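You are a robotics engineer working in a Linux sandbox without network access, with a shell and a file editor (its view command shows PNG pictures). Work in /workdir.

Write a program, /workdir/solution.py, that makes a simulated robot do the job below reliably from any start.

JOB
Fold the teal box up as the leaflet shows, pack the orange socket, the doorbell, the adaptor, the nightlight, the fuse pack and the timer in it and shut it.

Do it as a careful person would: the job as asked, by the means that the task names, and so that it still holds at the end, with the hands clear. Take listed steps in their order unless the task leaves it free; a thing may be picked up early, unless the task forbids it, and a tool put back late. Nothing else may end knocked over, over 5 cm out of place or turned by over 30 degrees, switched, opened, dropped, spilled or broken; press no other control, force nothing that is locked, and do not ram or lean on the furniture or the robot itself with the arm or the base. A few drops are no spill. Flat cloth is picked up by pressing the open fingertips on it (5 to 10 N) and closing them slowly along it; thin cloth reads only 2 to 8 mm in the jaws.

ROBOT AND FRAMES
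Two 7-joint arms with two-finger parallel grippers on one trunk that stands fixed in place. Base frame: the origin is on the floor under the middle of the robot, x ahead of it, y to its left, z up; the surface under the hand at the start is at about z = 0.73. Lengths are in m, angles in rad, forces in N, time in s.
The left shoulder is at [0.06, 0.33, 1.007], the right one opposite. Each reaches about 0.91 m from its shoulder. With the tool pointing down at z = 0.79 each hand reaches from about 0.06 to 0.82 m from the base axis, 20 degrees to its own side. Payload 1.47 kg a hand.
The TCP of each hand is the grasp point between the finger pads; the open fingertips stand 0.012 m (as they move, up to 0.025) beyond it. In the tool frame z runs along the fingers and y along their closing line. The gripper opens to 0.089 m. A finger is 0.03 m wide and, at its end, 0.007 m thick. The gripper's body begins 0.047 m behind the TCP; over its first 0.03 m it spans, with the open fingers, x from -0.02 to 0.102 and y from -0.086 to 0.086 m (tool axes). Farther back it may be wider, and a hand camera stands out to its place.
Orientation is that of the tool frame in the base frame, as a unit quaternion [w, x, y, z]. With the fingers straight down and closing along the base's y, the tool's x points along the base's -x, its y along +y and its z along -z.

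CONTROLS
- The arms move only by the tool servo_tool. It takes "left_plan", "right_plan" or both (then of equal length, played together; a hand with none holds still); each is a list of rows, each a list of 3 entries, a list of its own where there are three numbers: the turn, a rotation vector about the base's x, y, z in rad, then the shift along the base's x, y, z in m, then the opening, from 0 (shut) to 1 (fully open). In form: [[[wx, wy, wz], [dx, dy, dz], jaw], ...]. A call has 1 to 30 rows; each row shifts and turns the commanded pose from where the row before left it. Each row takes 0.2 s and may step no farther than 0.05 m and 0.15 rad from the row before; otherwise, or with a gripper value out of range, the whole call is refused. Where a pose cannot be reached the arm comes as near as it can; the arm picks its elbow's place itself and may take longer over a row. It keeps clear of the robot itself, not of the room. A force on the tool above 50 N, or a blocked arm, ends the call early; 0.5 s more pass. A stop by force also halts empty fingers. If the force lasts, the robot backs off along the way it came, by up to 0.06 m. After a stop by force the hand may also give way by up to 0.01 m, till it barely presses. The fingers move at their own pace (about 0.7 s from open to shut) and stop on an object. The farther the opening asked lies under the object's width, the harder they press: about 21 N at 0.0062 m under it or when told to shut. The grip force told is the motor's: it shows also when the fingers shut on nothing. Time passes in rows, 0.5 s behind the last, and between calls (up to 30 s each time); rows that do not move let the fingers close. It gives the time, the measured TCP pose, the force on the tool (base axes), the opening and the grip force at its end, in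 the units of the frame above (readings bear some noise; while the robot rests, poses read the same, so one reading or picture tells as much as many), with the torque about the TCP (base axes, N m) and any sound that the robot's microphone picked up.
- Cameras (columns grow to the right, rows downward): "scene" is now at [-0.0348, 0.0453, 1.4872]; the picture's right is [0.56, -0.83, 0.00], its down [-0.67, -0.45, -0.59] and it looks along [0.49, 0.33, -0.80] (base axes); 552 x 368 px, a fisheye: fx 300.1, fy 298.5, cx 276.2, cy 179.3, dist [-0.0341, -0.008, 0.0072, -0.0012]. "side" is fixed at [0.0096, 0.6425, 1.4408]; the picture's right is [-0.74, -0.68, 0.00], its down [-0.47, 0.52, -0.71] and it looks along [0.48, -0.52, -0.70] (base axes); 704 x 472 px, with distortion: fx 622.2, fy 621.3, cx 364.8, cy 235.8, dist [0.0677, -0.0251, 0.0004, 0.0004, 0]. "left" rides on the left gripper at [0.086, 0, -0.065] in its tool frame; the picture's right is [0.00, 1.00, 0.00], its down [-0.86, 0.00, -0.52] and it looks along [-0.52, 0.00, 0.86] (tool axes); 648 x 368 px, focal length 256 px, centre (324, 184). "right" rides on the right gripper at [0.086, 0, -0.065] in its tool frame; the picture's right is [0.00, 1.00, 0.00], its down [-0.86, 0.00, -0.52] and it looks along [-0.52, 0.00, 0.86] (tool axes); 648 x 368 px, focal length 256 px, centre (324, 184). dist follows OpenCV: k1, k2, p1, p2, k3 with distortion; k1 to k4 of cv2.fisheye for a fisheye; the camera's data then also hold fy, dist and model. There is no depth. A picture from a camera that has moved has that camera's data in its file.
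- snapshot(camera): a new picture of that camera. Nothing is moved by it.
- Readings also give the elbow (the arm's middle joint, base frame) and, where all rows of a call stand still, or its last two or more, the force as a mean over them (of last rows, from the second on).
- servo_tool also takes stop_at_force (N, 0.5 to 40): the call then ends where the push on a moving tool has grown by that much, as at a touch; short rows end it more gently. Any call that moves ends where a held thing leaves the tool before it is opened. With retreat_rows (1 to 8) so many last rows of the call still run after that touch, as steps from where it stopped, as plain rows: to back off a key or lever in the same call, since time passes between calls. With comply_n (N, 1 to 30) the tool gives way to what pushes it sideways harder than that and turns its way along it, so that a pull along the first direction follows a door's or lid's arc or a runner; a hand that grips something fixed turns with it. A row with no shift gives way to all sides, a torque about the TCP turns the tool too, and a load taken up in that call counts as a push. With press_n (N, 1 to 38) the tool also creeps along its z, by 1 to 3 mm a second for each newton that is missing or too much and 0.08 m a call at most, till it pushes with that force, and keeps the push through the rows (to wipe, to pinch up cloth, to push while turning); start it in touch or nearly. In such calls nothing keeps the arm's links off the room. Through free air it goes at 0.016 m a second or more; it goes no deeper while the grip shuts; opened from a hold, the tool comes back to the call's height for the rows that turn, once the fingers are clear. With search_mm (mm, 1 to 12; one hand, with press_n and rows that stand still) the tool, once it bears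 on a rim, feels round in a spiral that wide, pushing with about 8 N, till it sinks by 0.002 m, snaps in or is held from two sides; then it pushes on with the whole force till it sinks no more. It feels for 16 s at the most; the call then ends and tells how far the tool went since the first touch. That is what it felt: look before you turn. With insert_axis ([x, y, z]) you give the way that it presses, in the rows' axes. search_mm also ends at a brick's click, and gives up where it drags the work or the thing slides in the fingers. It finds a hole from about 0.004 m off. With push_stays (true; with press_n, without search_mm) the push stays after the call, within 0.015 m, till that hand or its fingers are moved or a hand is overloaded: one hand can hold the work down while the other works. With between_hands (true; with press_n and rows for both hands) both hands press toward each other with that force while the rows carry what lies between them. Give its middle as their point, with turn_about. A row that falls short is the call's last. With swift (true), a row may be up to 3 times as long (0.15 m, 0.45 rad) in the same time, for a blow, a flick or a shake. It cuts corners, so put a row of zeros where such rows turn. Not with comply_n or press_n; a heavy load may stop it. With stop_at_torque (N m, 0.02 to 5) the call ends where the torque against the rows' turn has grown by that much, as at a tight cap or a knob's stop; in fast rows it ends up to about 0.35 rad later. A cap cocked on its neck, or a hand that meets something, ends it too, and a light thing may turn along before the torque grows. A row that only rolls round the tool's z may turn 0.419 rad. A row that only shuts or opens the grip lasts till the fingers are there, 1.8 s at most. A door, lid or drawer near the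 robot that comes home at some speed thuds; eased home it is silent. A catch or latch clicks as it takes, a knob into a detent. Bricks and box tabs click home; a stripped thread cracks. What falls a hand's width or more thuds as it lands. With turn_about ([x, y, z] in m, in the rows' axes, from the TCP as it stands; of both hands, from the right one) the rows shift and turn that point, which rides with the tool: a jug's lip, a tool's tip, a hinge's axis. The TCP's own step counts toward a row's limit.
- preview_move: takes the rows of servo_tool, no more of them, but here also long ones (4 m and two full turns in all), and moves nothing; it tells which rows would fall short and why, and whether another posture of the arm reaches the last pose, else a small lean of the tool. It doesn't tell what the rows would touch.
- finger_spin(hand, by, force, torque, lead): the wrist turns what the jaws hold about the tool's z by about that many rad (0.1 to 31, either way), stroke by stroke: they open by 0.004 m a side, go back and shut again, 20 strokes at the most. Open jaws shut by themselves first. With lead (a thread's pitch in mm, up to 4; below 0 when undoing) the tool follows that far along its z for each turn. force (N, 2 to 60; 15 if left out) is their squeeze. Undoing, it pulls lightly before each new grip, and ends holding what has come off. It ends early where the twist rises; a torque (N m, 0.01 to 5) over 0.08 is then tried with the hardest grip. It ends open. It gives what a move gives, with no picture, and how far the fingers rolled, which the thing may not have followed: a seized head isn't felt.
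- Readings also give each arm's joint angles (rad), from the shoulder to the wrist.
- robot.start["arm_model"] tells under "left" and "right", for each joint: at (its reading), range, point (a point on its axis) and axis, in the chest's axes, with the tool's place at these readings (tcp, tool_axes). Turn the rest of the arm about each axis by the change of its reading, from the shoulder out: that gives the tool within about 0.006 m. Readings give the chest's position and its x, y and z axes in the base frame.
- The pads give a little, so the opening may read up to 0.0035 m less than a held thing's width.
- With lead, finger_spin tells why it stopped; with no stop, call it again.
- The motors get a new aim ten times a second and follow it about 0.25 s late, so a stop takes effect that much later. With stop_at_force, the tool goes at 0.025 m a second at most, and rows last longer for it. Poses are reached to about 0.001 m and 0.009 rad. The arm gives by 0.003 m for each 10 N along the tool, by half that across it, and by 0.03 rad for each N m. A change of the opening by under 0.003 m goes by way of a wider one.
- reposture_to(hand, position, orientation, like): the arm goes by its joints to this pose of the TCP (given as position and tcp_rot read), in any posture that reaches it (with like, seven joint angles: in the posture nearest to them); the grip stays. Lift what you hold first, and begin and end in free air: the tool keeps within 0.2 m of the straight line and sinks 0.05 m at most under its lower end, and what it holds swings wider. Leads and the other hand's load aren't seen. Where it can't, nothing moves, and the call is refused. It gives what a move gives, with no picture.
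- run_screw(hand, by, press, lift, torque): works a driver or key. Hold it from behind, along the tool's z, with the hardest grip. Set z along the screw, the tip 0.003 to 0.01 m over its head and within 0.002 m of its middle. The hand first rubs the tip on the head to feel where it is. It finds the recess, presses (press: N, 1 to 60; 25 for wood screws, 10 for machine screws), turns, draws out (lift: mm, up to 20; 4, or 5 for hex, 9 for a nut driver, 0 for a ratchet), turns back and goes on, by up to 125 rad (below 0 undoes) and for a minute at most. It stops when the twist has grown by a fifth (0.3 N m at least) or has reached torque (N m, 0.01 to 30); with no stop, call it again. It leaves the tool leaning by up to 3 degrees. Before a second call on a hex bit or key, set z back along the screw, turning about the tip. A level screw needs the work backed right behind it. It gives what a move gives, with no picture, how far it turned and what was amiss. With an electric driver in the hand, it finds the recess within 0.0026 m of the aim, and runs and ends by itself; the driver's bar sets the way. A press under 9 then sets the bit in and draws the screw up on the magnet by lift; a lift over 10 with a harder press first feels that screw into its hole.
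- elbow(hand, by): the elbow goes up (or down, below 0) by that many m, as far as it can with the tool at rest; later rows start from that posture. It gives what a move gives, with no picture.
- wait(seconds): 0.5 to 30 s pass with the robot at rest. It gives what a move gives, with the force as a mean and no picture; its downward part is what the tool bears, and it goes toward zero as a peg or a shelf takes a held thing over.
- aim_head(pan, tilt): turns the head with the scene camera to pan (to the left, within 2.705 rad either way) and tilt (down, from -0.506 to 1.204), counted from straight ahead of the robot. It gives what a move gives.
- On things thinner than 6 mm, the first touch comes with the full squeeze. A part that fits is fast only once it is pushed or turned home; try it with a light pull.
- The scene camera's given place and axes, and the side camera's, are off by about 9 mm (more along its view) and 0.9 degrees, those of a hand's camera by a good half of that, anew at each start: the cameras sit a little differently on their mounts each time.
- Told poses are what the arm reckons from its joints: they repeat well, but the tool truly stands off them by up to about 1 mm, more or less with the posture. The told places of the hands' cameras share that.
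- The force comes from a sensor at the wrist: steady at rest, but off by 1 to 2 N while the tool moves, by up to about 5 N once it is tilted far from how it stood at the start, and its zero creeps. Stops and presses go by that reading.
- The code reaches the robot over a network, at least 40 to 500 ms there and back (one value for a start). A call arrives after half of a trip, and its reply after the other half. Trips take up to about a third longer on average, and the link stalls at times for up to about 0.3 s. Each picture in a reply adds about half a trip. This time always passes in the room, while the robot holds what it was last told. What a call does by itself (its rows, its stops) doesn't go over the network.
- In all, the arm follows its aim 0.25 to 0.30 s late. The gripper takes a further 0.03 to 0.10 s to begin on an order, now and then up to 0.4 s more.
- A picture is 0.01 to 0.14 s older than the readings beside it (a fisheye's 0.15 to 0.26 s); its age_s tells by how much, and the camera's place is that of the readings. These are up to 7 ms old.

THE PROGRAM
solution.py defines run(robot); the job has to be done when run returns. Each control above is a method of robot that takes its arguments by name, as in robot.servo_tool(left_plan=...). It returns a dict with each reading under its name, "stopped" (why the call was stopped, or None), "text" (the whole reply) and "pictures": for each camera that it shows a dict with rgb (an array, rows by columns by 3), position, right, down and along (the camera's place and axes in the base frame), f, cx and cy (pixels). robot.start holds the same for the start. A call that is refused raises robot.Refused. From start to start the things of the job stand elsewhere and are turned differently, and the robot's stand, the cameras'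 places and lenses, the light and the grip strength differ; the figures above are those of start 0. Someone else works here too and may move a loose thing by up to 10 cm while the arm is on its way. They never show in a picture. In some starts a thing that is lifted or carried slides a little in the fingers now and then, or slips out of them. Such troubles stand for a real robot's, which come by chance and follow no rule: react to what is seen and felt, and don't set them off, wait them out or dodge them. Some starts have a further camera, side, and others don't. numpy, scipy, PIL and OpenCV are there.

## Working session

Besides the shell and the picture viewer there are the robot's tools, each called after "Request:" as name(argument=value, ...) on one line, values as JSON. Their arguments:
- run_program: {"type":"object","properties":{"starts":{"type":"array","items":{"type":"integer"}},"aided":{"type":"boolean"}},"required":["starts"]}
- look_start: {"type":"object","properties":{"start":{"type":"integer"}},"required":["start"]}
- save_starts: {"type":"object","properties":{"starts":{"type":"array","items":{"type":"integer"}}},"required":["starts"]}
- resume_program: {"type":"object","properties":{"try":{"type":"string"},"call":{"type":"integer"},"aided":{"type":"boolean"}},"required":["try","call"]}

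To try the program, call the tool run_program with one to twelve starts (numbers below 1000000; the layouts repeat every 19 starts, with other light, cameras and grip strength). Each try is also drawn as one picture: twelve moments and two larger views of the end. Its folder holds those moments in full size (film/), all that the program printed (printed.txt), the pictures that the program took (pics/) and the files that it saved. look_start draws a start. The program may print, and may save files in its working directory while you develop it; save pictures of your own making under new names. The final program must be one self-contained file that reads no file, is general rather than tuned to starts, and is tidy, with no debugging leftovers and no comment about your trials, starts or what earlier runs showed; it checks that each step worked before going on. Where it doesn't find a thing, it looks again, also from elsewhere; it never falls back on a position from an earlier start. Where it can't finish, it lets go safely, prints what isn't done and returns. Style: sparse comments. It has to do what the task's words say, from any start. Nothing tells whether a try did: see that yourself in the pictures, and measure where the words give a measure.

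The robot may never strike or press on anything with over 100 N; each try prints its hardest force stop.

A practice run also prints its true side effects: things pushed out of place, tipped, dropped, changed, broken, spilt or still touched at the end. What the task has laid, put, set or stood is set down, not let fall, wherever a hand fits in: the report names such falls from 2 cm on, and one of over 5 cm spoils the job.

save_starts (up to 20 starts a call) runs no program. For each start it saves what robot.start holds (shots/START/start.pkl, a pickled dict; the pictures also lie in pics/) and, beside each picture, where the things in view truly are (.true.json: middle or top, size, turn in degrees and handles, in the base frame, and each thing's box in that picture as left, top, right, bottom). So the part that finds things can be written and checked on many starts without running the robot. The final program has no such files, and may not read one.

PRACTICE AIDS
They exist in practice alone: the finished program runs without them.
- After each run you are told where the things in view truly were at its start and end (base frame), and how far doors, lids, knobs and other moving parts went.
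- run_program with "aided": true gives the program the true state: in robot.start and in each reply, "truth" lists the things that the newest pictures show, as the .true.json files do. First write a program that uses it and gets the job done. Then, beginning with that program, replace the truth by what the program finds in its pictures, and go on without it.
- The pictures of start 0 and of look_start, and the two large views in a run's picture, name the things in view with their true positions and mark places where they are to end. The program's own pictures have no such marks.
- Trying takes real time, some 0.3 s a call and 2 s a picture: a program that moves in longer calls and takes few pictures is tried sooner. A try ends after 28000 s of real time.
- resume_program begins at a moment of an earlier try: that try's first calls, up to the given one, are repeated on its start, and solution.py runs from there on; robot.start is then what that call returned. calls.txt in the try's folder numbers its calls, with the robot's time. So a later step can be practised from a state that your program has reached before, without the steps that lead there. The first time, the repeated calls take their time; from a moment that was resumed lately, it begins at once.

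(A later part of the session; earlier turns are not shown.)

```bash
cd /workdir && cat dev/work.py dev/items.py dev/main.py dev/dbg.py; cat dev/mk
```

```text
def over(x, y, height, az):
    return Pose(np.array([x, y, TABLE + height / 1000]), aim(az), 0.)


class Job(Arms):
    """The arms, and what is known of the cameras, the table, the box and the things."""

    def __init__(self, robot):
        super().__init__(robot)
        self.mounts = {hand: np.zeros(6) for hand in HANDS}
        self.card = self.table = None
        self.places, self.packed = {}, []

    @property
    def box(self):
        return self.card.box

    def view(self, hand):
        return View(hand, self.call('snapshot', camera=hand)['pictures'][hand], self.mounts[hand])

    def travel(self, **ways):
        """Bends the ways round the leaflet."""
        def drawn_in(pose):
            while clearance(pose, self.table.leaflet) < 3:
                pose = pose._replace(p=pose.p - (0.004, 0, 0))
            return pose
        if self.table:
            ways = {hand: [drawn_in(pose) for pose in way[:-1]] + way[-1:] for hand, way in self.spread(ways, 36).items()}
        super().travel(**ways)

    def views_from(self, **ways):
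        self.travel(**ways)
        return [self.view(hand) for hand in ways]

    def survey(self):
        """Finds the blank, calibrates the cameras on it, and finds the table's bounds and the things."""
        views = self.views_from(left=over(0.40, 0.22, 270, -170), right=over(0.40, -0.17, 270, 179))
        views += self.views_from(left=over(0.50, 0.22, 290, 0), right=over(0.50, -0.17, 290, 0))
        for attempt in range(3):
            card = Card(Frame.on_table(0.45, -0.1, 0)).searched(views, 170, 180).searched(views, 24, 6)
            x, y = np.clip(card.box.origin[:2] - (0.03, 0), (0.36, -0.22), (0.48, 0.05))
            views += self.views_from(left=over(x, y + 0.12, 170 + 30 * attempt, 80),
                                     right=over(x, y - 0.2, 170 + 30 * attempt, -80))
            self.card = card.fitted(views, mounts=self.mounts, reaches=(14, 8, 4, 2))
            seen, expected = self.card.support(views)
            if seen > 0.6 * expected > 300:
                break
        else:
            raise Failed('the flat box was not found')
        views += self.views_from(**{hand: Frame.on_table(x, y, 0).pose((0, 125 * s, 115), aim(-90 * s, 0, 38 * s))
                                    for hand, s in SIDE.items()})
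        self.card = self.card.fitted(views, mounts=self.mounts, reaches=(4, 3, 2))
        self.table = Table(views, self.card)
        for name in THINGS:
            if not self.spot(name, views):
                self.search(name)
        return True

    def spot(self, name, views, close=False):
        """Looks for the thing in these views, if `close` only around its last place, and notes where it is."""
        def allowed(points):
            x, y = points[..., 0], points[..., 1]
            on_table = (x > self.table.edge - 0.03) & ((x < self.table.foot(y)) | (y > self.table.leaflet[0, 1] - 0.05))
            return on_table & (not close or np.linalg.norm(points - last.origin, axis=-1) < 0.15)
        thing, last = THINGS[name], self.places.get(name)
        merit, frame = max((thing.find(view, allowed) for view in views), key=lambda pair: pair[0])
        if merit > 0.6 and last and np.linalg.norm(frame.origin - last.origin) < 0.008:
            merit += 0.2 * (abs(cos(frame.yaw - last.yaw)) > cos(8))
        if merit > 0.83:
            self.places[name] = frame
        return merit > 0.83

    def search(self, name):
        for x, y, height, az in ((0.45, 0.3, 220, -140), (0.45, 0.1, 250, -170), (0.5, 0.3, 250, 0), (0.45, 0.4, 200, 80),
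                                 (0.6, 0.35, 320, 0), (0.56, 0.1, 320, -60), (0.42, 0.1, 250, -90)):
            if self.spot(name, self.views_from(left=[self.lifted('left', height), over(x, y, height, az)])):
                return
        raise Failed(f'the {name} was not found')

    def measure(self, scans, loose=(), views=None):
        """Fits the box to pictures from both hands. `scans` gives the angles that some panels may stand at."""
        views = views or [self.view(hand) for hand in HANDS]
        card = self.card
        for span in (0, 24, 120):
            if span:
                card = self.card.searched(views, span, span / 4).searched(views, 16, 4)
            card = card.fitted(views, reaches=(10, 5))
            for name, angles in scans.items():
                card = card.scanned(views, name, angles)
            free = [name for name in PANELS if name in scans or name in loose and card.angles[name]]
            card = card.fitted(views, free, reaches=(6, 3, 2))
            seen, expected = card.support(views)
            if seen > 0.6 * expected > 30:
                self.card = card
                return card.angles
        raise Failed('the box was lost from sight')

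    def look(self, scans, loose, **poses):
        """Takes the hands up and apart to these poses, and measures the box from there."""
        ways = {}
        for hand, pose in poses.items():
            above = self.lifted(hand, 130)
            ways[hand] = [above, above._replace(p=np.append(pose.p[:2], max(pose.p[2], above.p[2]))), pose]
        self.travel(**ways)
        return self.measure(scans, loose)


Grip = namedtuple('Grip', 'az lean tilt')

# Where the middle of each body goes (u, v, yaw), how the jaws take it, and from how far it is pushed there.
SLOTS = {'nightlight': (41, -50, 0, 0, 27),
         'orange socket': (-36, -49.5, 0, 0, 27),
         'doorbell': (-5, 44.5, 0, 90, 0),
         'fuse pack': (-4, -0.5, 90, 0, 0),
         'adaptor': (-63, 4, 0, 0, 0),
         'timer': (59, 10, 180, 0, 0)}


def span_of(thing, grip):
    return thing.length if grip.az % 180 else thing.width


def hand_at(thing, frame, grip, spare=None):
    """The hand's pose on a thing: open by `spare` mm more than it needs, or else gripping."""
    span = span_of(thing, grip)
    low = 16 * sin(abs(grip.lean)) + (span / 2 + 15) * sin(abs(grip.tilt))
    axes = turn(z=grip.az) @ aim(0, grip.lean, grip.tilt)
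    return frame.pose((0, 0, max(9, 4 + low)), axes, span + (spare or 0), grip=spare is None)


def obstacles(job, but):
    things = [frame.point(THINGS[name].shell) for name, frame in job.places.items() if name != but]
    walls = [job.card.frames[name].point(panel.rim) for name, panel in PANELS.items()]
    points = np.vstack([job.table.leaflet, *things, *walls])
    return points[points[:, 2] > TABLE + 0.008]


def best_grip(job, name, to_pack):
    """The best grip on the thing where it lies, or None. To pack it, the hand has to stand upright."""
    thing, frame, points = THINGS[name], job.places[name], obstacles(job, name)
    if to_pack:
        grips = [Grip(SLOTS[name][3] + az, 0, 0) for az in (0, 180)]
    else:
        grips = [Grip(az, lean, tilt) for az in range(0, 360, 180 if thing.pins or thing.length > 70 else 90)
                 for lean in (0, -12, 12, -24, 24, -36) for tilt in (0, -10, 10)]
    ranked = []
    for grip in grips:
        pose = hand_at(thing, frame, grip, 12)
        room = clearance(pose, points)
        if room > 2 and within_reach('left', pose) and within_reach('left', drawn_back(pose, 120)):
            cost = abs(grip.lean) + 4 * abs(grip.tilt) + abs(angles_of('left', pose)[0] + 20) / 20 - 2 * min(room, 12)
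            ranked.append((cost, grip))
    return min(ranked)[1] if ranked else None


def holds(job, name, grip):
    return abs(job.gap('left') + 1 - span_of(THINGS[name], grip)) < 4.5


def take(job, name, to_pack):
    """Picks the thing up and gives the grip, or None if there is no such grip on it where it now lies."""
    thing = THINGS[name]
    for attempt in range(6):
        grip, last = best_grip(job, name, to_pack), job.places[name]
        if grip is None:
            return None
        for back in (120, 40):
            pose = drawn_back(hand_at(thing, job.places[name], grip, 12), back)
            views = job.views_from(left=[job.lifted('left', back + 30), pose] if back > 40 else pose)
            if not job.spot(name, views, close=True):
                job.search(name)
                break
            turned = job.places[name].yaw - last.yaw
            if not thing.pins and cos(turned) < 0:
                job.places[name] = job.places[name].sub((0, 0, 0), turn(z=180))
                turned += 180
            if np.linalg.norm(job.places[name].origin - last.origin) > 0.012 or cos(turned) < cos(12):
                break
            last = job.places[name]
        else:
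            pose = hand_at(thing, last, grip, 12)
            job.move(left=drawn_back(pose, 25), step=15, rest=0)
            if not job.move(left=pose, stop_at_force=5):
                job.move(left=hand_at(thing, last, grip), rest=3)
                if holds(job, name, grip):
                    return grip
                job.jaws(left=pose.gap)
            job.move(left=drawn_back(pose, 40), step=15)
    raise Failed(f'the {name} could not be picked up')


def set_down(job, name, grip, frame):
    """Lowers the held thing till it touches and lets go, unless it has met something well above its place."""
    thing = THINGS[name]
    pose = hand_at(thing, frame, grip)
    job.move(left=raised(pose, 26), step=15, rest=0)
    job.move(left=raised(pose, -4), stop_at_force=4)
    if job.at['left'].p[2] > pose.p[2] + 0.014 and holds(job, name, grip):
        return False
    job.jaws(left=span_of(thing, grip) + 4)
    job.move(left=drawn_back(job.at['left'], 28), step=15, rest=0)
    job.places[name] = frame
    return True


def in_the_way(job, points):
    """Whether any of the points lies where the blank is, or where it will slide and be folded."""
    corners = [job.box.point([(u, v, 0) for u in (-150, 150) for v in (-330, 205)]),
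               folding_place(job.table).point([(u, v, 0) for u in (-330, 330) for v in (-400, 225)])]
    zone = cv2.convexHull(np.vstack(corners)[:, :2].astype(np.float32))
    return any(cv2.pointPolygonTest(zone, tuple(p[:2]), False) > 0 for p in points)


def free_spot(job, name, grip):
    """A place out of the way of the folding, with room around it for the fingers."""
    thing, points, start = THINGS[name], obstacles(job, name), job.places[name].origin
    points = points[points[:, 1] > 0.1]
    room = cv2.distanceTransform(job.table.bare, cv2.DIST_L2, 3) * 0.005
    x, y = PLAN[..., 0], PLAN[..., 1]
    usable = (y > 0.27) & (y < 0.46) & (x > max(0.3, job.table.edge + 0.05)) & (x < 0.72) & (room > 0.02)
    ranked = []
    for point in PLAN[::3, ::3][usable[::3, ::3]]:
        for az in (0, -45, -90, 45):
            frame = Frame(point, turn(z=az - grip.az))
            poses = [hand_at(thing, frame, g, 12) for g in (grip, Grip(SLOTS[name][3] + grip.az // 180 * 180, 0, 0))]
            if not (within_reach('left', poses[0]) and np.linalg.norm(wrist_of('left', poses[1])) > 0.25):
                continue
            if in_the_way(job, frame.point(thing.shell[::3]) - (0, 0.012, 0)):
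                continue
            apart = np.linalg.norm(frame.point(thing.shell[::3])[:, None] - points[::2], axis=2).min() * 1000
            worth = min(apart - 8, 30, *(clearance(pose, points) + 10 for pose in poses))
            ranked.append((worth - 40 * np.linalg.norm(point - start) - 30 * max(0, point[1] - 0.42) * 10, frame))
    worth, frame = max(ranked, key=lambda pair: pair[0], default=(-99, None))
    if worth < -5:
        raise Failed(f'there is no room to put the {name} aside')
    return frame


def put_aside(job, name):
    thing, grip = THINGS[name], take(job, name, False)
    if grip is None:
        return
    level = grip._replace(tilt=0)
    for attempt in range(3):
        goal = free_spot(job, name, level)
        job.travel(left=[job.lifted('left', 70), raised(hand_at(thing, goal, level), 35)])
        if not holds(job, name, grip):
            return job.search(name)
        if set_down(job, name, level, goal):
            return
        job.table.bare[np.linalg.norm(PLAN - goal.origin, axis=2) < 0.04] = 0
    raise Failed(f'the {name} could not be put aside')


def clear_space(job):
    """Puts aside what lies in the way, or can't be taken from where it lies."""
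    for attempt in range(16):
        todo = [name for name, frame in job.places.items()
                if best_grip(job, name, True) is None or in_the_way(job, frame.point(THINGS[name].shell))]
        if not todo:
            return True
        ready = [name for name in todo if best_grip(job, name, False)]
        if not ready:
            raise Failed(f'the {todo[0]} cannot be reached')
        put_aside(job, max(ready, key=lambda name: job.places[name].origin[1]))
    raise Failed('the table could not be cleared')


def push_home(job, name, slot, by):
    thing, axes = THINGS[name], job.at['left'].axes

    def finger(off, z):
        return slot.pose((thing.pins / 4, thing.width / 2 + 12 + off, z), slot.axes.T @ axes)
    job.move(left=[finger(by + 7, 37)] * 2 + [finger(by + 7, 9)], step=15)
    job.move(left=finger(0, 9), step=5)
    job.move(left=[finger(5, 11), finger(5, 35)], step=15, rest=0)


def pack(job, name):
    thing, (u, v, yaw, _, push) = THINGS[name], SLOTS[name]
    grip = take(job, name, True)
    if grip is None:
        return put_aside(job, name)

    def hand(off=0):
        return hand_at(thing, job.box.sub((u, v + push + off, 3), turn(z=yaw)), grip)
    gate = hand()._replace(p=job.box.point((250, 20, 70)))
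    job.travel(left=[job.lifted('left', 70), gate, raised(gate, 30), raised(hand(), 65)])
    if not holds(job, name, grip):
        return job.search(name)
    job.measure({}, LID)
    slot = job.box.sub((u, v, 3), turn(z=yaw))
    if not set_down(job, name, grip, slot.sub((0, push, 0))):
        raise Failed(f'the {name} does not go in')
    if push:
        push_home(job, name, slot, push)
    job.places[name] = slot
    job.packed.append(name)
    job.measure({}, LID, job.views_from(left=job.lifted('left', 150)._replace(gap=FULL_GAP)) + [job.view('right')])
    job.move(left=job.at['left']._replace(p=job.box.point((250, 20, 150))), rest=0)


def pack_all(job):
    job.travel(right=job.box.pose((-270, 20, 200), aim(180), FULL_GAP))
    for name in SLOTS:
        for attempt in range(5):
            if name not in job.packed:
                pack(job, name)
        if name not in job.packed:
            raise Failed(f'the {name} could not be packed')
    return True


STEPS = (('look over the table', Job.survey),
         ('clear a space', clear_space),
         ('slide the blank there', slide_blank),
         ('lift the side walls', lift_sides),
         ('fold the side walls up', fold_sides),
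         ('fold the ears in', fold_ears),
         ('fold and lock the front wall', fold_front),
         ('fold the back wall up', fold_back),
         ('fold the wings of the lid', fold_wings),
         ('fold the flap', fold_flap),
         ('turn the box', turn_box),
         ('pack the things', pack_all),
         ('lower the lid', lower_lid),
         ('tuck the flap in', tuck_flap))


# ---- development aids
import time, pickle, base64, zlib, sys, traceback
np.set_printoptions(precision=1, suppress=True, linewidth=250)
def log(*a):
    with open('log.txt','a') as f: print(*a,file=f)
NAMES={'front':'front wall','top':'wall top','inner':'inner wall','back':'back wall','lid':'lid','flap':'lid flap'}
for su,w in ((1,'left'),(-1,'right')):
    NAMES['side',su]=w+' side'; NAMES['wing',su]=w+' lid wing'; NAMES['ear',su,1]=w+' front ear'; NAMES['ear',su,-1]=w+' back ear'
def short(n): return ''.join(w[0] for w in NAMES[n].split())
class Spy:
    def __init__(s,robot,calls): s.r,s.calls,s.start,s.Refused,s.truth,s.shots=robot,calls,robot.start,robot.Refused,{},[]
    def __getattr__(s,k):
        def call(**kw):
            s.calls+=1; r=getattr(s.r,k)(**kw)
            if k!='snapshot':
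                with open('trace.pkl','ab') as f: pickle.dump((s.calls,k,kw,{a:b for a,b in r.items() if a not in ('pictures','truth')}),f)
            s.seen={t['name']:t for t in r.get('truth',[])}; s.truth.update(s.seen); return r
        return call
def plain(x):
    if isinstance(x,Frame): return ('F',x.origin,x.axes)
    if isinstance(x,Card): return ('C',plain(x.box),x.angles)
    if isinstance(x,Table): return ('T',vars(x))
    if isinstance(x,Pose): return ('P',*x)
    if isinstance(x,dict): return {k:plain(v) for k,v in x.items()}
    return x
def unplain(x):
    if isinstance(x,dict): return {k:unplain(v) for k,v in x.items()}
    if isinstance(x,tuple) and x and isinstance(x[0],str):
        if x[0]=='F': return Frame(*x[1:])
        if x[0]=='C': return Card(unplain(x[1]),x[2])
        if x[0]=='P': return Pose(*x[1:])
        if x[0]=='T': t=Table.__new__(Table); vars(t).update(x[1]); return t
    return x
def true_item(t,th):
    return Frame((*t['centre'][:2],TABLE),turn(z=t['yaw']-90*(t['size'][1]>t['size'][0]))).sub((-th.pins/2,0,0))
class Dbg(Job):
    def __init__(s,robot):
        super().__init__(Spy(robot,0)); s.step=0
        s.aided='truth' in robot.start
        if STATE:
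            d=unplain(pickle.loads(zlib.decompress(base64.b64decode(STATE)))); s.robot.calls=d.pop('calls'); d.pop('start',0); vars(s).update(d)
    def save(s):
        d={k:v for k,v in vars(s).items() if k not in ('robot','state','aided')}; d['calls']=s.robot.calls; d['start']={k:v for k,v in s.robot.start.items() if 'joint' in k}
        pickle.dump(plain(d),open(f'state{s.step}.pkl','wb'))
    def move(s,**k):
        hands=[h for h in HANDS if h in k]; f=sys._getframe(1)
        while f.f_code.co_name in ('both','travel','jaws','views_from','look'): f=f.f_back
        try: return super().move(**k)
        finally: s.rep(f'{f.f_code.co_name}:{f.f_lineno}',hands)
    def rep(s,tag,hands=HANDS):
        st=s.state; t=f"[{s.robot.calls} {st['time_s']:.0f}] {tag}"; F=s.box if s.card else Frame.on_table(0,0,0)
        for h in hands:
            p=F.local(st[h+'_position'])
            t+=f" |{h[0]} {p} e{p-F.local(s.at[h].p)} F{s.force(h)@F.axes} g{s.gap(h):.1f} J{np.degrees(st[h+'_joint angles']).round().astype(int)}"
        for l in st['text'].split('\n'):
            if 'out of reach' in l or not l.startswith(('left','right','time','chest','head','truth')): t+=' || '+('touch' if 'as much as was asked' in l else l[:170])
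        log(t)
    def view(s,hand):
        pic=s.call('snapshot',camera=hand)['pictures'][hand]
        v=View(hand,pic,s.mounts[hand]); v.n=s.robot.calls
        pickle.dump(dict(hand=hand,pic={**pic,'rgb':cv2.imencode('.png',pic['rgb'])[1]},mount=s.mounts[hand],truth=s.robot.truth,card=plain(s.card),at=plain(s.at),places=plain(s.places)),open(f'v{v.n:04d}.pkl','wb'))
        return v
    def true_card(s):
        T=s.robot.truth; b=T['teal box']
        return Card(Frame.on_table(*b['centre'][:2],(b['yaw'])%360-180),{**s.card.angles,**{n:T['teal box '+w]['now'] for n,w in NAMES.items() if 'teal box '+w in s.fresh}})
    def refresh(s,cams):
        s.fresh={}
        for c in cams:
            try: s.robot.snapshot(camera=c); s.fresh.update(s.robot.seen)
            except s.robot.Refused: pass
    def peek(s,tag,*hands):
        if not PEEK: return
        s.fresh={}
        for h in hands or HANDS: s.view(h); s.fresh.update(s.robot.seen)
        if s.aided:
            c=s.true_card(); log('   peek',tag,s.box.local(c.box.origin)[:2],round(c.box.yaw-s.box.yaw,1),' '.join(f'{short(n)}={c.angles[n]:.0f}' for n in NAMES if 'teal box '+NAMES[n] in s.fresh and abs(c.angles[n])>.5))
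    def measure(s,scans,loose=(),views=None):
        s.fresh={}
        if not views:
            views=[]
            for h in HANDS: views.append(s.view(h)); s.fresh.update(s.robot.seen)
        else: s.fresh=dict(s.robot.seen)
        before=s.card; t0=time.process_time()
        pickle.dump(dict(card=plain(s.card),scans=scans,loose=loose,views=[v.n for v in views]),open(f'm{s.robot.calls:04d}.pkl','wb'))
        try: super().measure(scans,loose,views)
        except Failed:
            log('   LOST')
            if not (s.aided and TRUST): raise
        t=f'   fit {s.robot.calls} {s.box.origin[:2]*1000} {s.box.yaw:.1f} sup{s.card.support(views)} {time.process_time()-t0:.0f}s '.replace('np.int64','')
        if s.aided:
            if LID==loose and scans: fresh=s.fresh; s.refresh(('side',)); s.fresh.update(fresh)
            c=s.true_card()
            if s.packed and s.step==11:
                n=s.packed[-1]; g=true_item(s.robot.truth[n],THINGS[n]); t+=f'{n} off {c.box.local(g.origin)[:2]-SLOTS[n][:2]} z{s.robot.truth[n]["centre"][2]} {(g.yaw-c.box.yaw-SLOTS[n][2]+90)%180-90:.0f} '
            log(t,'err',c.box.local(s.box.origin)[:2],round(s.box.yaw-c.box.yaw,1),' '.join(f'{short(n)}={s.card.angles[n]:.0f}/{c.angles[n]:.0f}' for n in NAMES if (n in scans or 'teal box '+NAMES[n] in s.fresh) and (n in scans or abs(c.angles[n]-s.card.angles[n])>3.5)))
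            if TRUST: s.card=Card(s.box if np.linalg.norm(c.box.local(s.box.origin))<2 and abs(s.box.yaw-c.box.yaw)<1 else c.box,c.angles)
        else: log(t,' '.join(f'{short(n)}={s.card.angles[n]:.0f}' for n in NAMES if abs(s.card.angles[n])>.5))
        return s.card.angles
    def spot(s,name,views,close=False):
        old=s.places.get(name); ok=super().spot(name,views,close); t=f'   spot {name} {ok} '
        if ok and old and np.linalg.norm(old.origin-s.places[name].origin)>.008: t+=f'MOVED {1000*np.linalg.norm(old.origin-s.places[name].origin):.0f} '
        if ok:
            f=s.places[name]; t+=f'{f.origin[:2]*1000} {f.yaw:.0f}'
            if name in s.robot.truth:
                g=true_item(s.robot.truth[name],THINGS[name]); per=360 if THINGS[name].pins else 180
                t+=f' err {g.local(f.origin)[:2]} {(f.yaw-g.yaw+per/2)%per-per/2:.0f}'
        log(t); return ok
def run(robot):
    job=Dbg(robot)
    try:
        for k in range(job.step,min(UNTIL,len(STEPS))):
            job.step=k; job.save(); name,step=STEPS[k]; log(f'== {k} {name} call {job.robot.calls} t {job.state["time_s"]:.0f}')
            for attempt in range(TRIES):
                if step(job): break
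                log('   NOT DONE')
            else: raise Failed('not done: '+name)
            if k==0: log('   table',round(job.table.edge,3),job.table.line*1000,job.table.leaflet[0]*1000,job.mounts,job.box.origin*1000,job.box.yaw)
        job.step=k+1; job.save(); log('== END',job.robot.calls,job.state['time_s'])
    except Exception as e:
        log('== FAILED',repr(e) if isinstance(e,Failed) else traceback.format_exc()); job.refresh(('side','scene','left','right'))
#!/usr/bin/env python3
"""mk [from=RUN:STEP] [until=N] [trust=0|1] [peek=0|1] [tries=N]"""
import sys,glob,base64,zlib,pickle,os
os.chdir('/workdir')
o=dict(a.split('=') for a in sys.argv[1:]); state=''
if 'from' in o:
    r,k=o['from'].split(':'); d=glob.glob(f'runs/{r}*')[0] if not os.path.isdir('runs/'+r) else 'runs/'+r
    raw=open(f'{d}/state{k}.pkl','rb').read(); state=base64.b64encode(zlib.compress(raw)).decode(); print(d,'call',pickle.loads(raw)['calls'])
src=''.join(open(f'dev/{n}.py').read() for n in 'core see things table work items fold main dbg'.split())
src+=f"STATE={state!r}\nUNTIL={o.get('until',99)}\nTRUST={o.get('trust',0)}\nPEEK={o.get('peek',0)}\nTRIES={o.get('tries',2)}\n"
open('solution.py','w').write(src); compile(src,'solution.py','exec')
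```

```bash
cd /workdir && awk '/^== 9/,0' runs/050_start58/log.txt | grep -v 'take:\|set_down\|push_home\|pack:\|spot' | cut -c1-260 | tail -50; echo; awk '/^== 12/,/^== 13/' runs/050_start57/log.txt | cut -c1-260
```

```text
[228 615] fold_flap:1248 |r [   0.6 -195.5  167.1] e[0.6 0.1 1.1] F[ 0.8 -1.   1.5] g2.6 J[ 10  -4  18 133 -16  61  39]
[229 619] fold_flap:1249 |r [   0.1 -199.9  284.2] e[0.1 0.1 0.3] F[ 0.1  0.1 -0.7] g39.9 J[ 10 -18   9 127   3  71  18]
[230 621] leave_front:1166 |l [-79.7  71.5  94.8] e[0.3 0.  0.3] F[-0.4  0.2  0.2] g36.3 J[  3  -9  41 157 -62  16 102]
[232 628] look_at_lid:1144 |l [  0.2  84.2 171.6] e[0.2 0.1 0.3] F[-0.4  0.1  0.3] g88.8 J[ 18  -5   9 138  28  42  96] |r [  50.3 -170.3  262.1] e[ 0.3 -0.3  0.1] F[ 0.4  0.  -0.2] g88.8 J[ 10  -6  11 119   1  67  21]
   fit 234 [426.   -0.5] -1.8 sup((454), 630) 1s  err [ 2.  -0.4] -0.8 l=17/7 lf=72/61
== 10 turn the box call 235 t 628
[236 633] turn_box:1258 |r [ -61.9 -442.   269.4] e[-0.1 -0.3 -0.6] F[ 0.2  0.2 -0.7] g0.0 J[-18 -33  -2 142  -1  71  71]
[239 641] take_front:1159 |l [-76.7  71.4  89.9] e[ 0.2 -0.1  0.7] F[ 0.3 -0.2  0.5] g39.6 J[ 11  -6  33 156 -68  18 106]
[240 644] take_front:1160 |l [-51.5  72.   44.6] e[-0.1  0.5 -0.4] F[0.5 0.2 0.5] g9.6 J[  8   9  31 148 -92  22 124]
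[242 653] turn_box:1262 |l [-116.5  -54.6   44.8] e[-0.7  0.1 -0.2] F[ 0.4 -0.1 -0.3] g9.6 J[ 36  39  32 102 -32  77 174]
[243 656] leave_front:1166 |l [-79.1  72.   94.3] e[ 0.9  0.5 -0.2] F[-0.1 -0.4 -0.2] g36.3 J[ 37  38  35  94 -30  85 172]
[245 661] look_across:1270 |l [170.    0.6 192.7] e[0.  0.6 0.7] F[-0.   0.2  0.2] g88.8 J[ 13 -19  13 144   5  55 112] |r [-170.3   -0.9  192.3] e[-0.3 -0.9  0.3] F[ 0.  -0.2 -0.3] g88.8 J[ 23 -19   4 144   2  55 115] || right hand out of reach, approached as
   fit 247 [378.8  -1.4] 89.7 sup((516), 576) 0s  err [-0.4 -0.8] -0.3 
== 11 pack the things call 247 t 661
[248 665] pack_all:951 |r [-269.6   20.6  212. ] e[ 0.4  0.6 -0. ] F[ 0.6 -0.3 -0.3] g88.8 J[ 16 -32  -4 150  -3  62 104]
   fit 262 [378.5  -0.2] 89.7 sup((261), 351) 0s  err [ 0.8 -0.5] -0.3 
   fit 273 [378.3  -0.2] 89.6 sup((301), 350) 0s nightlight off [3. 8.] z0.743 0  err [1.8 0.7] -0.4 
   fit 287 [378.8  -0.4] 89.8 sup((327), 374) 0s nightlight off [3. 8.] z0.743 0  err [1.6 0.2] -0.2 
   fit 297 [378.4  -0.3] 89.7 sup((349), 449) 0s orange socket off [ 1.  -1.5] z0.743 0  err [1.7 0.6] -0.3 rbe=97/89
   fit 311 [381.3  -0.4] 89.8 sup((242), 334) 0s orange socket off [ 1.  -1.5] z0.743 0  err [ 1.6 -2.3] -0.2 rbe=97/89
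   fit 318 [381.2  -0.4] 89.8 sup((316), 411) 0s doorbell off [ 1.  -3.5] z0.743 0  err [ 1.6 -2.2] -0.2 rbe=97/89
   fit 335 [378.2   0.1] 89.7 sup((240), 311) 0s doorbell off [ 1.  -3.5] z0.743 0  err [2.1 0.8] -0.3 rbe=97/89
   fit 342 [378.4  -0.4] 89.7 sup((260), 346) 0s fuse pack off [2.  0.5] z0.743 -1  err [1.6 0.6] -0.3 rbe=97/89
   fit 358 [379.6  -1.4] 89.9 sup((221), 291) 0s fuse pack off [2.  0.5] z0.743 -1  err [ 0.6 -0.6] -0.1 rbe=97/89
   fit 365 [379.3  -1.3] 89.8 sup((262), 335) 0s adaptor off [ 0. -0.] z0.743 0  err [ 0.7 -0.3] -0.2 rbe=97/89
   fit 379 [379.4  -0.9] 89.9 sup((319), 410) 0s adaptor off [ 0. -0.] z0.743 0  err [ 1.1 -0.4] -0.1 
   fit 386 [379.  -1.] 89.9 sup((365), 476) 0s timer off [-1.  -1.2] z0.743 -1  err [1. 0.] -0.1 
== 12 lower the lid call 387 t 908
[389 913] lower_lid:1285 |l [ 145.4 -205.8  125. ] e[-0.  -0.2  0.1] F[ 0.7  0.8 -0.2] g50.8 J[ 28  41 -25  80  36  86  50] |r [-146.1 -205.9  124.9] e[-0.6 -0.3  0. ] F[ 0.  -0.4 -0.3] g50.8 J[14 39 -5 81 25 82 56] || left hand out of reach, approached as far
[390 917] lower_lid:1286 |l [  92.3 -202.6  128.6] e[ 0.8 -0.7  0.1] F[4.5 0.4 0.1] g51.2 J[ 31  43 -23  77  37  86  55] |r [ -92.1 -201.9  129.2] e[-0.5 -0.   0.7] F[-3.3 -0.8  0.1] g51.2 J[18 40 -4 80 25 81 61]
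[391 920] lower_lid:1289 |l [ 100.4 -113.6  166.1] e[ 0.7 -0.4  0.1] F[3.4 0.  0.4] g30.7 J[ 45  14 -27 114  30  63  59] |r [-100.1 -113.2  167.1] e[-0.4 -0.1  1.1] F[-3.2 -0.6  0.4] g31.4 J[ 23  12  -4 115  25  61  63]
[392 923] lower_lid:1289 |l [101.7 -40.  158.8] e[ 0.6 -0.6  1.1] F[ 4.2 -0.1  1. ] g30.4 J[ 50  -7 -23 141  21  39  71] |r [-101.3  -39.2  158.6] e[-0.1  0.1  0.9] F[-2.9 -0.8 -0.1] g31.4 J[ 27  -7  -1 141  26  40  67]
[393 926] lower_lid:1289 |l [100.2 -13.  135. ] e[-0.6  0.1  0.6] F[3.4 0.2 0.9] g33.7 J[ 50 -10 -20 149  21  30  72] |r [-100.7  -12.   135.7] e[0.1 1.  1.3] F[-3.1  0.4  0.3] g33.3 J[ 29 -10   2 150  28  31  67]
[394 929] lower_lid:1289 |l [ 98.8  -5.6 119.5] e[-0.8 -4.3  7.6] F[ 4.9 -3.5 10.3] g40.3 J[ 52 -10 -19 154  25  21  71] |r [-99.1  -5.4 119.5] e[ 0.5 -4.2  7.6] F[-4.4 -4.5  9.5] g39.3 J[ 31 -10   3 154  33  23  65]
[395 931] lower_lid:1289 |l [ 97.7  -8.3 111.2] e[ -1.9 -11.   18.4] F[ 7.8 -6.3 26.9] g43.2 J[ 55  -9 -20 156  32  14  65] |r [-97.2  -7.5 111.4] e[  2.4 -10.2  18.6] F[-5.4 -7.4 23.9] g42.2 J[ 34  -8   3 156  41  15  59]
[398 957] lower_lid:1292 |l [129.3   2.8 163. ] e[-0.3  0.1  0.2] F[ 1.   0.3 -0.4] g38.9 J[ 42 -23 -15 157  14  29  77] |r [-128.7    2.1  163.2] e[ 0.9 -0.6  0.4] F[-0.4 -0.6 -1. ] g39.9 J[ 25 -22   3 157  26  31  68]
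[399 960] look_across:1270 |l [170.1  -0.2 192.5] e[ 0.1 -0.2  0.5] F[ 0.5  0.  -0.6] g88.8 J[ 27 -19   0 144   0  55 117] |r [-169.2   -0.5  192.2] e[ 0.8 -0.5  0.2] F[ 0.  -0.5 -0.5] g88.4 J[ 10 -20  16 144   7  55 111]
   fit 401 [325.6  -1.3] 89.8 sup((314), 417) 2s  err [-0.3 -0.6] -0.2 l=84/20 lf=67/61 llw=88/56 rlw=88/57
== 13 tuck the flap in call 402 t 960
[405 974] tuck_flap:1314 |l [ 47.7 121.7 211.3] e[-0.3 -0.2  1.7] F[ 0.7 -0.4 -0.6] g0.0 J[ 85 -52 -13 171 -52  43 -71] |r [  0.5 -57.3 116.3] e[ 0.5 -0.1  0.1] F[ 0.  -0.3  0.6] g88.4 J[ 18  35  20  94  13  86 124]
[407 979] tuck_flap:1317 |r [ -1.  -53.3  64.2] e[-1.  -0.4 -0.3] F[-0.2  0.2  0.3] g81.8 J[ 20  36  19 100  12  76 122]
[408 985] tuck_flap:1318 |l [ 7.4 77.9 99.2] e[ 0.1 -0.1 -0.8] F[ 0.2  0.4 -0.3] g0.0 J[129 -44 -78 160 -94  40 -53]
[409 987] tuck_flap:1319 |l [ 7.3 80.6 81.1] e[ 0.  -0.7 -0.6] F[ 0.5 -0.2 -0.4] g0.0 J[ 133  -42  -83  159 -100   39  -48] |r [ -0.7 -50.7  61.2] e[-0.7 -0.3 -0.4] F[ 0.1 -0.3  0.1] g79.9 J[ 21  31  18 107  10  68 123]
[410 990] tuck_flap:1321 |l [  7.3 105.7  89.5] e[ 0.  -0.6 -0.2] F[ 0.5  0.  -0.4] g0.0 J[132 -43 -77 162 -97  41 -46]
[411 992] tuck_flap:1322 |l [ -0.2  47.6 108.1] e[-0.2 -0.4 -0.2] F[ 0.2 -0.4 -0.3] g0.0 J[147 -46 -86 138 -55  61 -83]
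[412 996] tuck_flap:1323 |l [ 0.3 47.5 75.9] e[ 0.3 -0.5 -0.4] F[ 0.7  0.1 -0.2] g0.0 J[151 -46 -93 139 -59  57 -81]
[414 1032] tuck_flap:1325 |l [129.7  48.1 164.2] e[-0.3  0.1 -0.1] F[ 0.4  0.1 -0.2] g0.0 J[111 -62 -61 152 -52  78 -94] |r [-130.5  -80.7  181.6] e[-0.5 -0.3 -0. ] F[-0.1 -0.2 -0.2] g79.9 J[ 11  13  13 110   9  86 111]
[419 1046] look_across:1270 |l [170.2  -0.2 191.6] e[ 0.2 -0.2 -0.4] F[ 0.3 -0.4 -0.4] g88.8 J[ 17 -29  14 151   8  58 114] |r [-170.3   -0.3  191.6] e[-0.3 -0.3 -0.4] F[ 0.2 -0.7 -0.7] g88.8 J[ 12 -30  17 151  11  58 112] || left hand out of reach, approached
   fit 421 [324.1  12.6] 99.2 sup((381), 469) 1s  err [-1.4  0.2] 0.2 l=80/80 llw=88/56 rlw=88/57
== END 422 1045.9

== 12 lower the lid call 412 t 893
[414 901] lower_lid:1285 |l [ 145.5 -206.9  123.1] e[ 0.1  0.3 -0.4] F[-0.2 -0.3  0.5] g50.8 J[10 29  2 97 21 74 57] |r [-145.  -207.9  123.9] e[ 0.5 -0.8  0.4] F[-0.1 -0.3  1.1] g50.8 J[ 7 28  6 98 20 74 58]
[415 904] lower_lid:1286 |l [  93.1 -204.   128. ] e[ 1.6 -0.5  0.8] F[ 3.  -0.9  0.7] g51.2 J[14 31  4 94 22 74 62] |r [ -92.  -202.7  127.1] e[-0.5  0.8 -0.1] F[-3.  -0.2  0.8] g51.2 J[11 30  7 96 21 72 63]
[416 907] lower_lid:1289 |l [ 100.5 -113.6  167.2] e[ 0.8 -0.1  1.3] F[ 2.8 -0.7  1.2] g30.4 J[ 17   3   6 126  25  58  64] |r [-100.  -112.7  166.5] e[-0.3  0.7  0.6] F[-3.  -0.4  2.5] g30.0 J[ 13   3   9 127  25  57  65]
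[417 909] lower_lid:1289 |l [102.2 -39.3 159.1] e[ 1.  -0.   1.4] F[ 2.6 -0.2  1.1] g30.4 J[ 20 -16  10 149  29  41  68] |r [-100.8  -39.1  158.5] e[0.3 0.2 0.8] F[-3.7 -0.4  2. ] g30.0 J[ 17 -17  14 150  30  41  68]
[418 912] lower_lid:1289 |l [102.  -12.  135.2] e[1.1 1.  0.8] F[2.9 0.6 0.8] g33.2 J[ 23 -19  13 158  34  32  67] |r [-101.1  -12.   135.2] e[-0.2  1.   0.8] F[-2.5  0.1  2.4] g33.2 J[ 20 -20  16 158  35  32  68]
[419 915] lower_lid:1289 |l [100.4  -0.7 112.5] e[0.8 0.6 0.6] F[2.3 0.9 1.1] g37.7 J[ 26 -17  14 162  39  24  66] |r [-99.5   0.1 112.7] e[0.1 1.4 0.8] F[-3.  -0.9  1.3] g37.7 J[ 23 -18  18 162  40  24  66]
[420 918] lower_lid:1289 |l [99.3  2.3 94.2] e[-0.2 -0.4  1.4] F[0.4 0.6 1.4] g39.2 J[ 30 -14  14 164  44  16  62] |r [-99.9   3.7  94. ] e[-0.3  1.   1.2] F[-1.3 -0.2  1.5] g39.2 J[ 27 -15  18 165  47  16  62]
[422 942] lower_lid:1292 |l [129.3   2.8 163.8] e[-0.2  0.1  1. ] F[-0.1 -0.3 -0.1] g38.8 J[ 21 -33  13 164  32  36  69] |r [-128.9    3.2  163.7] e[0.7 0.5 0.9] F[ 0.  -0.2  0.8] g39.6 J[ 19 -35  16 165  34  36  68]
[425 947] look_across:1270 |l [169.5  -0.3 193.5] e[-0.5 -0.3  1.5] F[-0.6 -0.1  0.1] g88.8 J[ 13 -30  17 151  10  58 112] |r [-168.9    0.6  192. ] e[ 1.1  0.6 -0. ] F[ 0.  -0.3  1.2] g88.8 J[ 10 -31  20 152  12  58 111] || right hand out of reach, approached
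   fit 427 [323.7  -0.5] 89.1 sup((399), 471) 1s  err [ 0.5 -0.6] 0.1 l=67/66 lbe=97/90 rbe=98/90
== 13 tuck the flap in call 428 t 947
```

```bash
cd /workdir && awk '/^== 11/,0' runs/050_start68/log.txt | cut -c1-200 | sed 's/ J\[[^]]*\]//g' | tail -62
```

```text
   spot doorbell True [354.7 275.8] 90 err [-0.8 -0.3] 0
[343 777] take:816 |l [275.4  23.8  64.1] e[ 0.6  0.3 -0.3] F[ 0.2 -0.3 -0.4] g80.0 || left hand out of reach, approached as far as the arm can: row 1
   spot doorbell True [356.5 275.2] 89 err [-0.2  1.5] -1
[345 778] take:829 |l [274.4  20.5  49.9] e[ 0.2 -1.2  0.5] F[ 0.3 -0.4 -0.1] g80.0
[346 780] take:830 |l [274.2  21.6  25. ] e[ 0.  -0.1  0.6] F[ 0.4 -0.2 -0.3] g80.0
[347 782] take:831 |l [274.3  21.5  28.3] e[ 0.1 -0.2  0.4] F[ 0.5 -0.3 -0.4] g68.4
[348 785] pack:935 |l [-5.1 44.4 96.2] e[-0.1 -0.1  0.3] F[ 0.5 -0.2 -0.6] g68.0
   fit 350 [377.6   1.2] 89.6 sup((236), 302) 0s orange socket off [ 0.  -0.5] z0.743 0  err [0.2 1.4] -0.4 rbe=96/90
[351 788] set_down:843 |l [-4.8 44.5 57.2] e[0.2 0.  0.3] F[ 0.4 -0.2 -0.7] g68.0
[352 790] set_down:844 |l [-5.5 44.1 28.7] e[0. 0. 0.] F[ 0.3 -0.2 -0.1] g68.0 || touch
[353 792] set_down:847 |l [-5.5 44.1 28.7] e[0. 0. 0.] F[ 0.5 -0.2 -0.3] g72.0
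[354 793] set_down:848 |l [-5.  44.5 56.6] e[ 0.6  0.4 -0.1] F[ 0.4  0.  -0.4] g72.0
[355 795] pack:946 |l [ -5.   44.3 149.9] e[ 0.6  0.2 -0.1] F[ 0.3 -0.3 -0.1] g88.8
   fit 357 [376.7   0.9] 89.8 sup((270), 326) 0s doorbell off [-0.   3.5] z0.743 0  err [-0.1  2.3] -0.2 rbe=96/90
[358 798] pack:947 |l [250.6  20.  150. ] e[0.6 0.  0. ] F[ 0.6 -0.1 -0.4] g88.8
[360 803] take:816 |l [273.9 -52.2 152. ] e[-0.4  0.1 -0.2] F[ 0.6 -0.3 -0.5] g45.6 || left hand out of reach, approached as far as the arm can: row 1
   spot fuse pack True [429.9 276.5] 90 err [-0.5 -0.1] -0
[362 805] take:816 |l [276.5 -52.1  72.8] e[0.7 0.1 0.6] F[ 0.1 -0.2 -0.3] g45.6
   spot fuse pack True [429.8 276.4] 90 err [-0.4 -0.2] -0
[364 807] take:829 |l [275.7 -52.3  56.7] e[ 0.  -0.2 -0.5] F[ 0.4  0.  -0.5] g45.6
[365 809] take:830 |l [275.6 -52.3  31.8] e[-0.1 -0.2 -0.4] F[ 0.5 -0.1 -0.4] g45.6
[366 810] take:831 |l [275.6 -52.2  32.9] e[-0.1 -0.1 -0.5] F[ 0.4  0.  -0.4] g34.0
[368 817] pack:935 |l [ -4.9   0.1 100.9] e[-0.9  0.6 -0.5] F[ 0.6 -0.1 -0.9] g34.0
   fit 370 [377.    1.4] 89.8 sup((248), 387) 0s doorbell off [-0.   3.5] z0.743 0  err [0.4 2. ] -0.2 rbe=96/90
[371 820] set_down:843 |l [-2.5 -0.8 62.4] e[ 1.5 -0.3 -0. ] F[ 0.4  0.  -0.3] g34.0
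[372 822] set_down:844 |l [-3.6 -1.3 35.1] e[0. 0. 0.] F[ 0.4 -0.3  0.1] g34.0 || touch
[373 823] set_down:847 |l [-3.6 -1.3 35.1] e[0. 0. 0.] F[ 0.4 -0.2 -0.2] g38.0
[374 824] set_down:848 |l [-3.4 -1.  62.9] e[ 0.3  0.2 -0.2] F[ 0.4 -0.2 -0.1] g38.0
[375 826] pack:946 |l [ -3.5  -1.2 150.2] e[ 0.2 -0.   0.2] F[ 0.3  0.  -0.2] g88.8
   fit 377 [377.7   1.3] 89.7 sup((305), 406) 0s fuse pack off [1.  0.5] z0.743 -1  err [0.3 1.3] -0.3 rbe=96/90
[378 830] pack:947 |l [249.7  19.7 150. ] e[-0.3 -0.3  0. ] F[ 0.2  0.  -0.4] g88.8
[379 834] take:816 |l [ 274.9 -276.1  152.3] e[-0.3 -0.2  0.1] F[ 0.3 -0.2 -0.5] g46.0
   spot adaptor True [655.3 275.9] 134 err [ 1.7 -0.2] -1
[381 836] take:816 |l [ 276.5 -275.9   72.1] e[ 0.4  0.3 -0.1] F[ 0.4 -0.1 -0.2] g46.0
   spot adaptor True [655.8 275.7] 135 err [ 1.2 -0.4] 0
[383 838] take:829 |l [ 275.2 -277.    57.4] e[-0.7 -0.3  0.2] F[ 0.3 -0.2 -0.2] g46.0
[384 840] take:830 |l [ 275.1 -277.1   31.8] e[-0.8 -0.4 -0.4] F[ 0.3 -0.1 -0.2] g46.0
[385 842] take:831 |l [ 275.1 -277.    33.2] e[-0.8 -0.3 -0.2] F[ 0.3 -0.1 -0.4] g34.0
[388 849] pack:935 |l [-63.2   4.2 101.6] e[-0.2  0.2  0.2] F[ 0.4 -0.1 -0.2] g0.0
[390 854] search:723 |l [299.6 -71.  220.1] e[ 0.5 -0.3  0.1] F[ 0.1 -0.1 -0.2] g0.0
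   spot adaptor False 
[392 858] search:723 |l [ 98.7 -72.  249.6] e[-0.4 -0.2 -0.4] F[ 0.5  0.  -0.3] g0.0
   spot adaptor False 
[395 865] search:723 |l [ 299.6 -121.4  249.7] e[ 0.2 -0.7 -0.3] F[ 0.6  0.  -0.2] g0.0
   spot adaptor False 
[397 869] search:723 |l [399.3 -69.6 200.1] e[0.2 0.6 0.1] F[ 0.5 -0.2 -0.1] g0.0
   spot adaptor False 
[400 875] search:723 |l [ 349.9 -221.5  319.8] e[ 0.  -1.  -0.2] F[ 0.4  0.  -0.2] g0.0
   spot adaptor False 
[402 879] search:723 |l [  99.5 -181.9  320.4] e[-0.2 -0.1  0.4] F[ 0.5 -0.1  0. ] g0.0
   spot adaptor True MOVED 368 [366.2  48.3] 89 err [4.3 1.8] -1
[404 882] take:816 |l [ 48.2  11.5 152.3] e[ 1.2 -0.1  0.1] F[ 0.4 -0.1  0. ] g45.6
   spot adaptor True [368.   46.4] -91 err [ 2.4 -0. ] 179
[406 885] take:816 |l [103.6   8.6 140.7] e[ 0.3 -0.3 -0.6] F[ 0.2  0.2 -0.2] g45.6
   spot adaptor True [367.9  47.5] 89 err [3.5 0.1] -1
[408 887] take:816 |l [ 75.8   9.9 149.9] e[-0.1  0.1  0.9] F[ 0.4 -0.1 -0.3] g45.6
   spot adaptor True [368.   44.7] 90 err [ 0.7 -0. ] -0
[410 889] take:816 |l [55.9  9.9 70. ] e[-0.6  0.  -0.8] F[ 0.3  0.1 -0.1] g45.6
   spot adaptor True [368.3  45.7] -92 err [ 1.7 -0.3] 178
[412 892] take:816 |l [103.1   7.8 141.7] e[0.5 0.2 0.4] F[ 0.2 -0.2 -0.3] g45.6
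   spot adaptor True [368.1  45. ] 89 err [ 1.  -0.1] -1
== FAILED Failed('the adaptor could not be packed')
```

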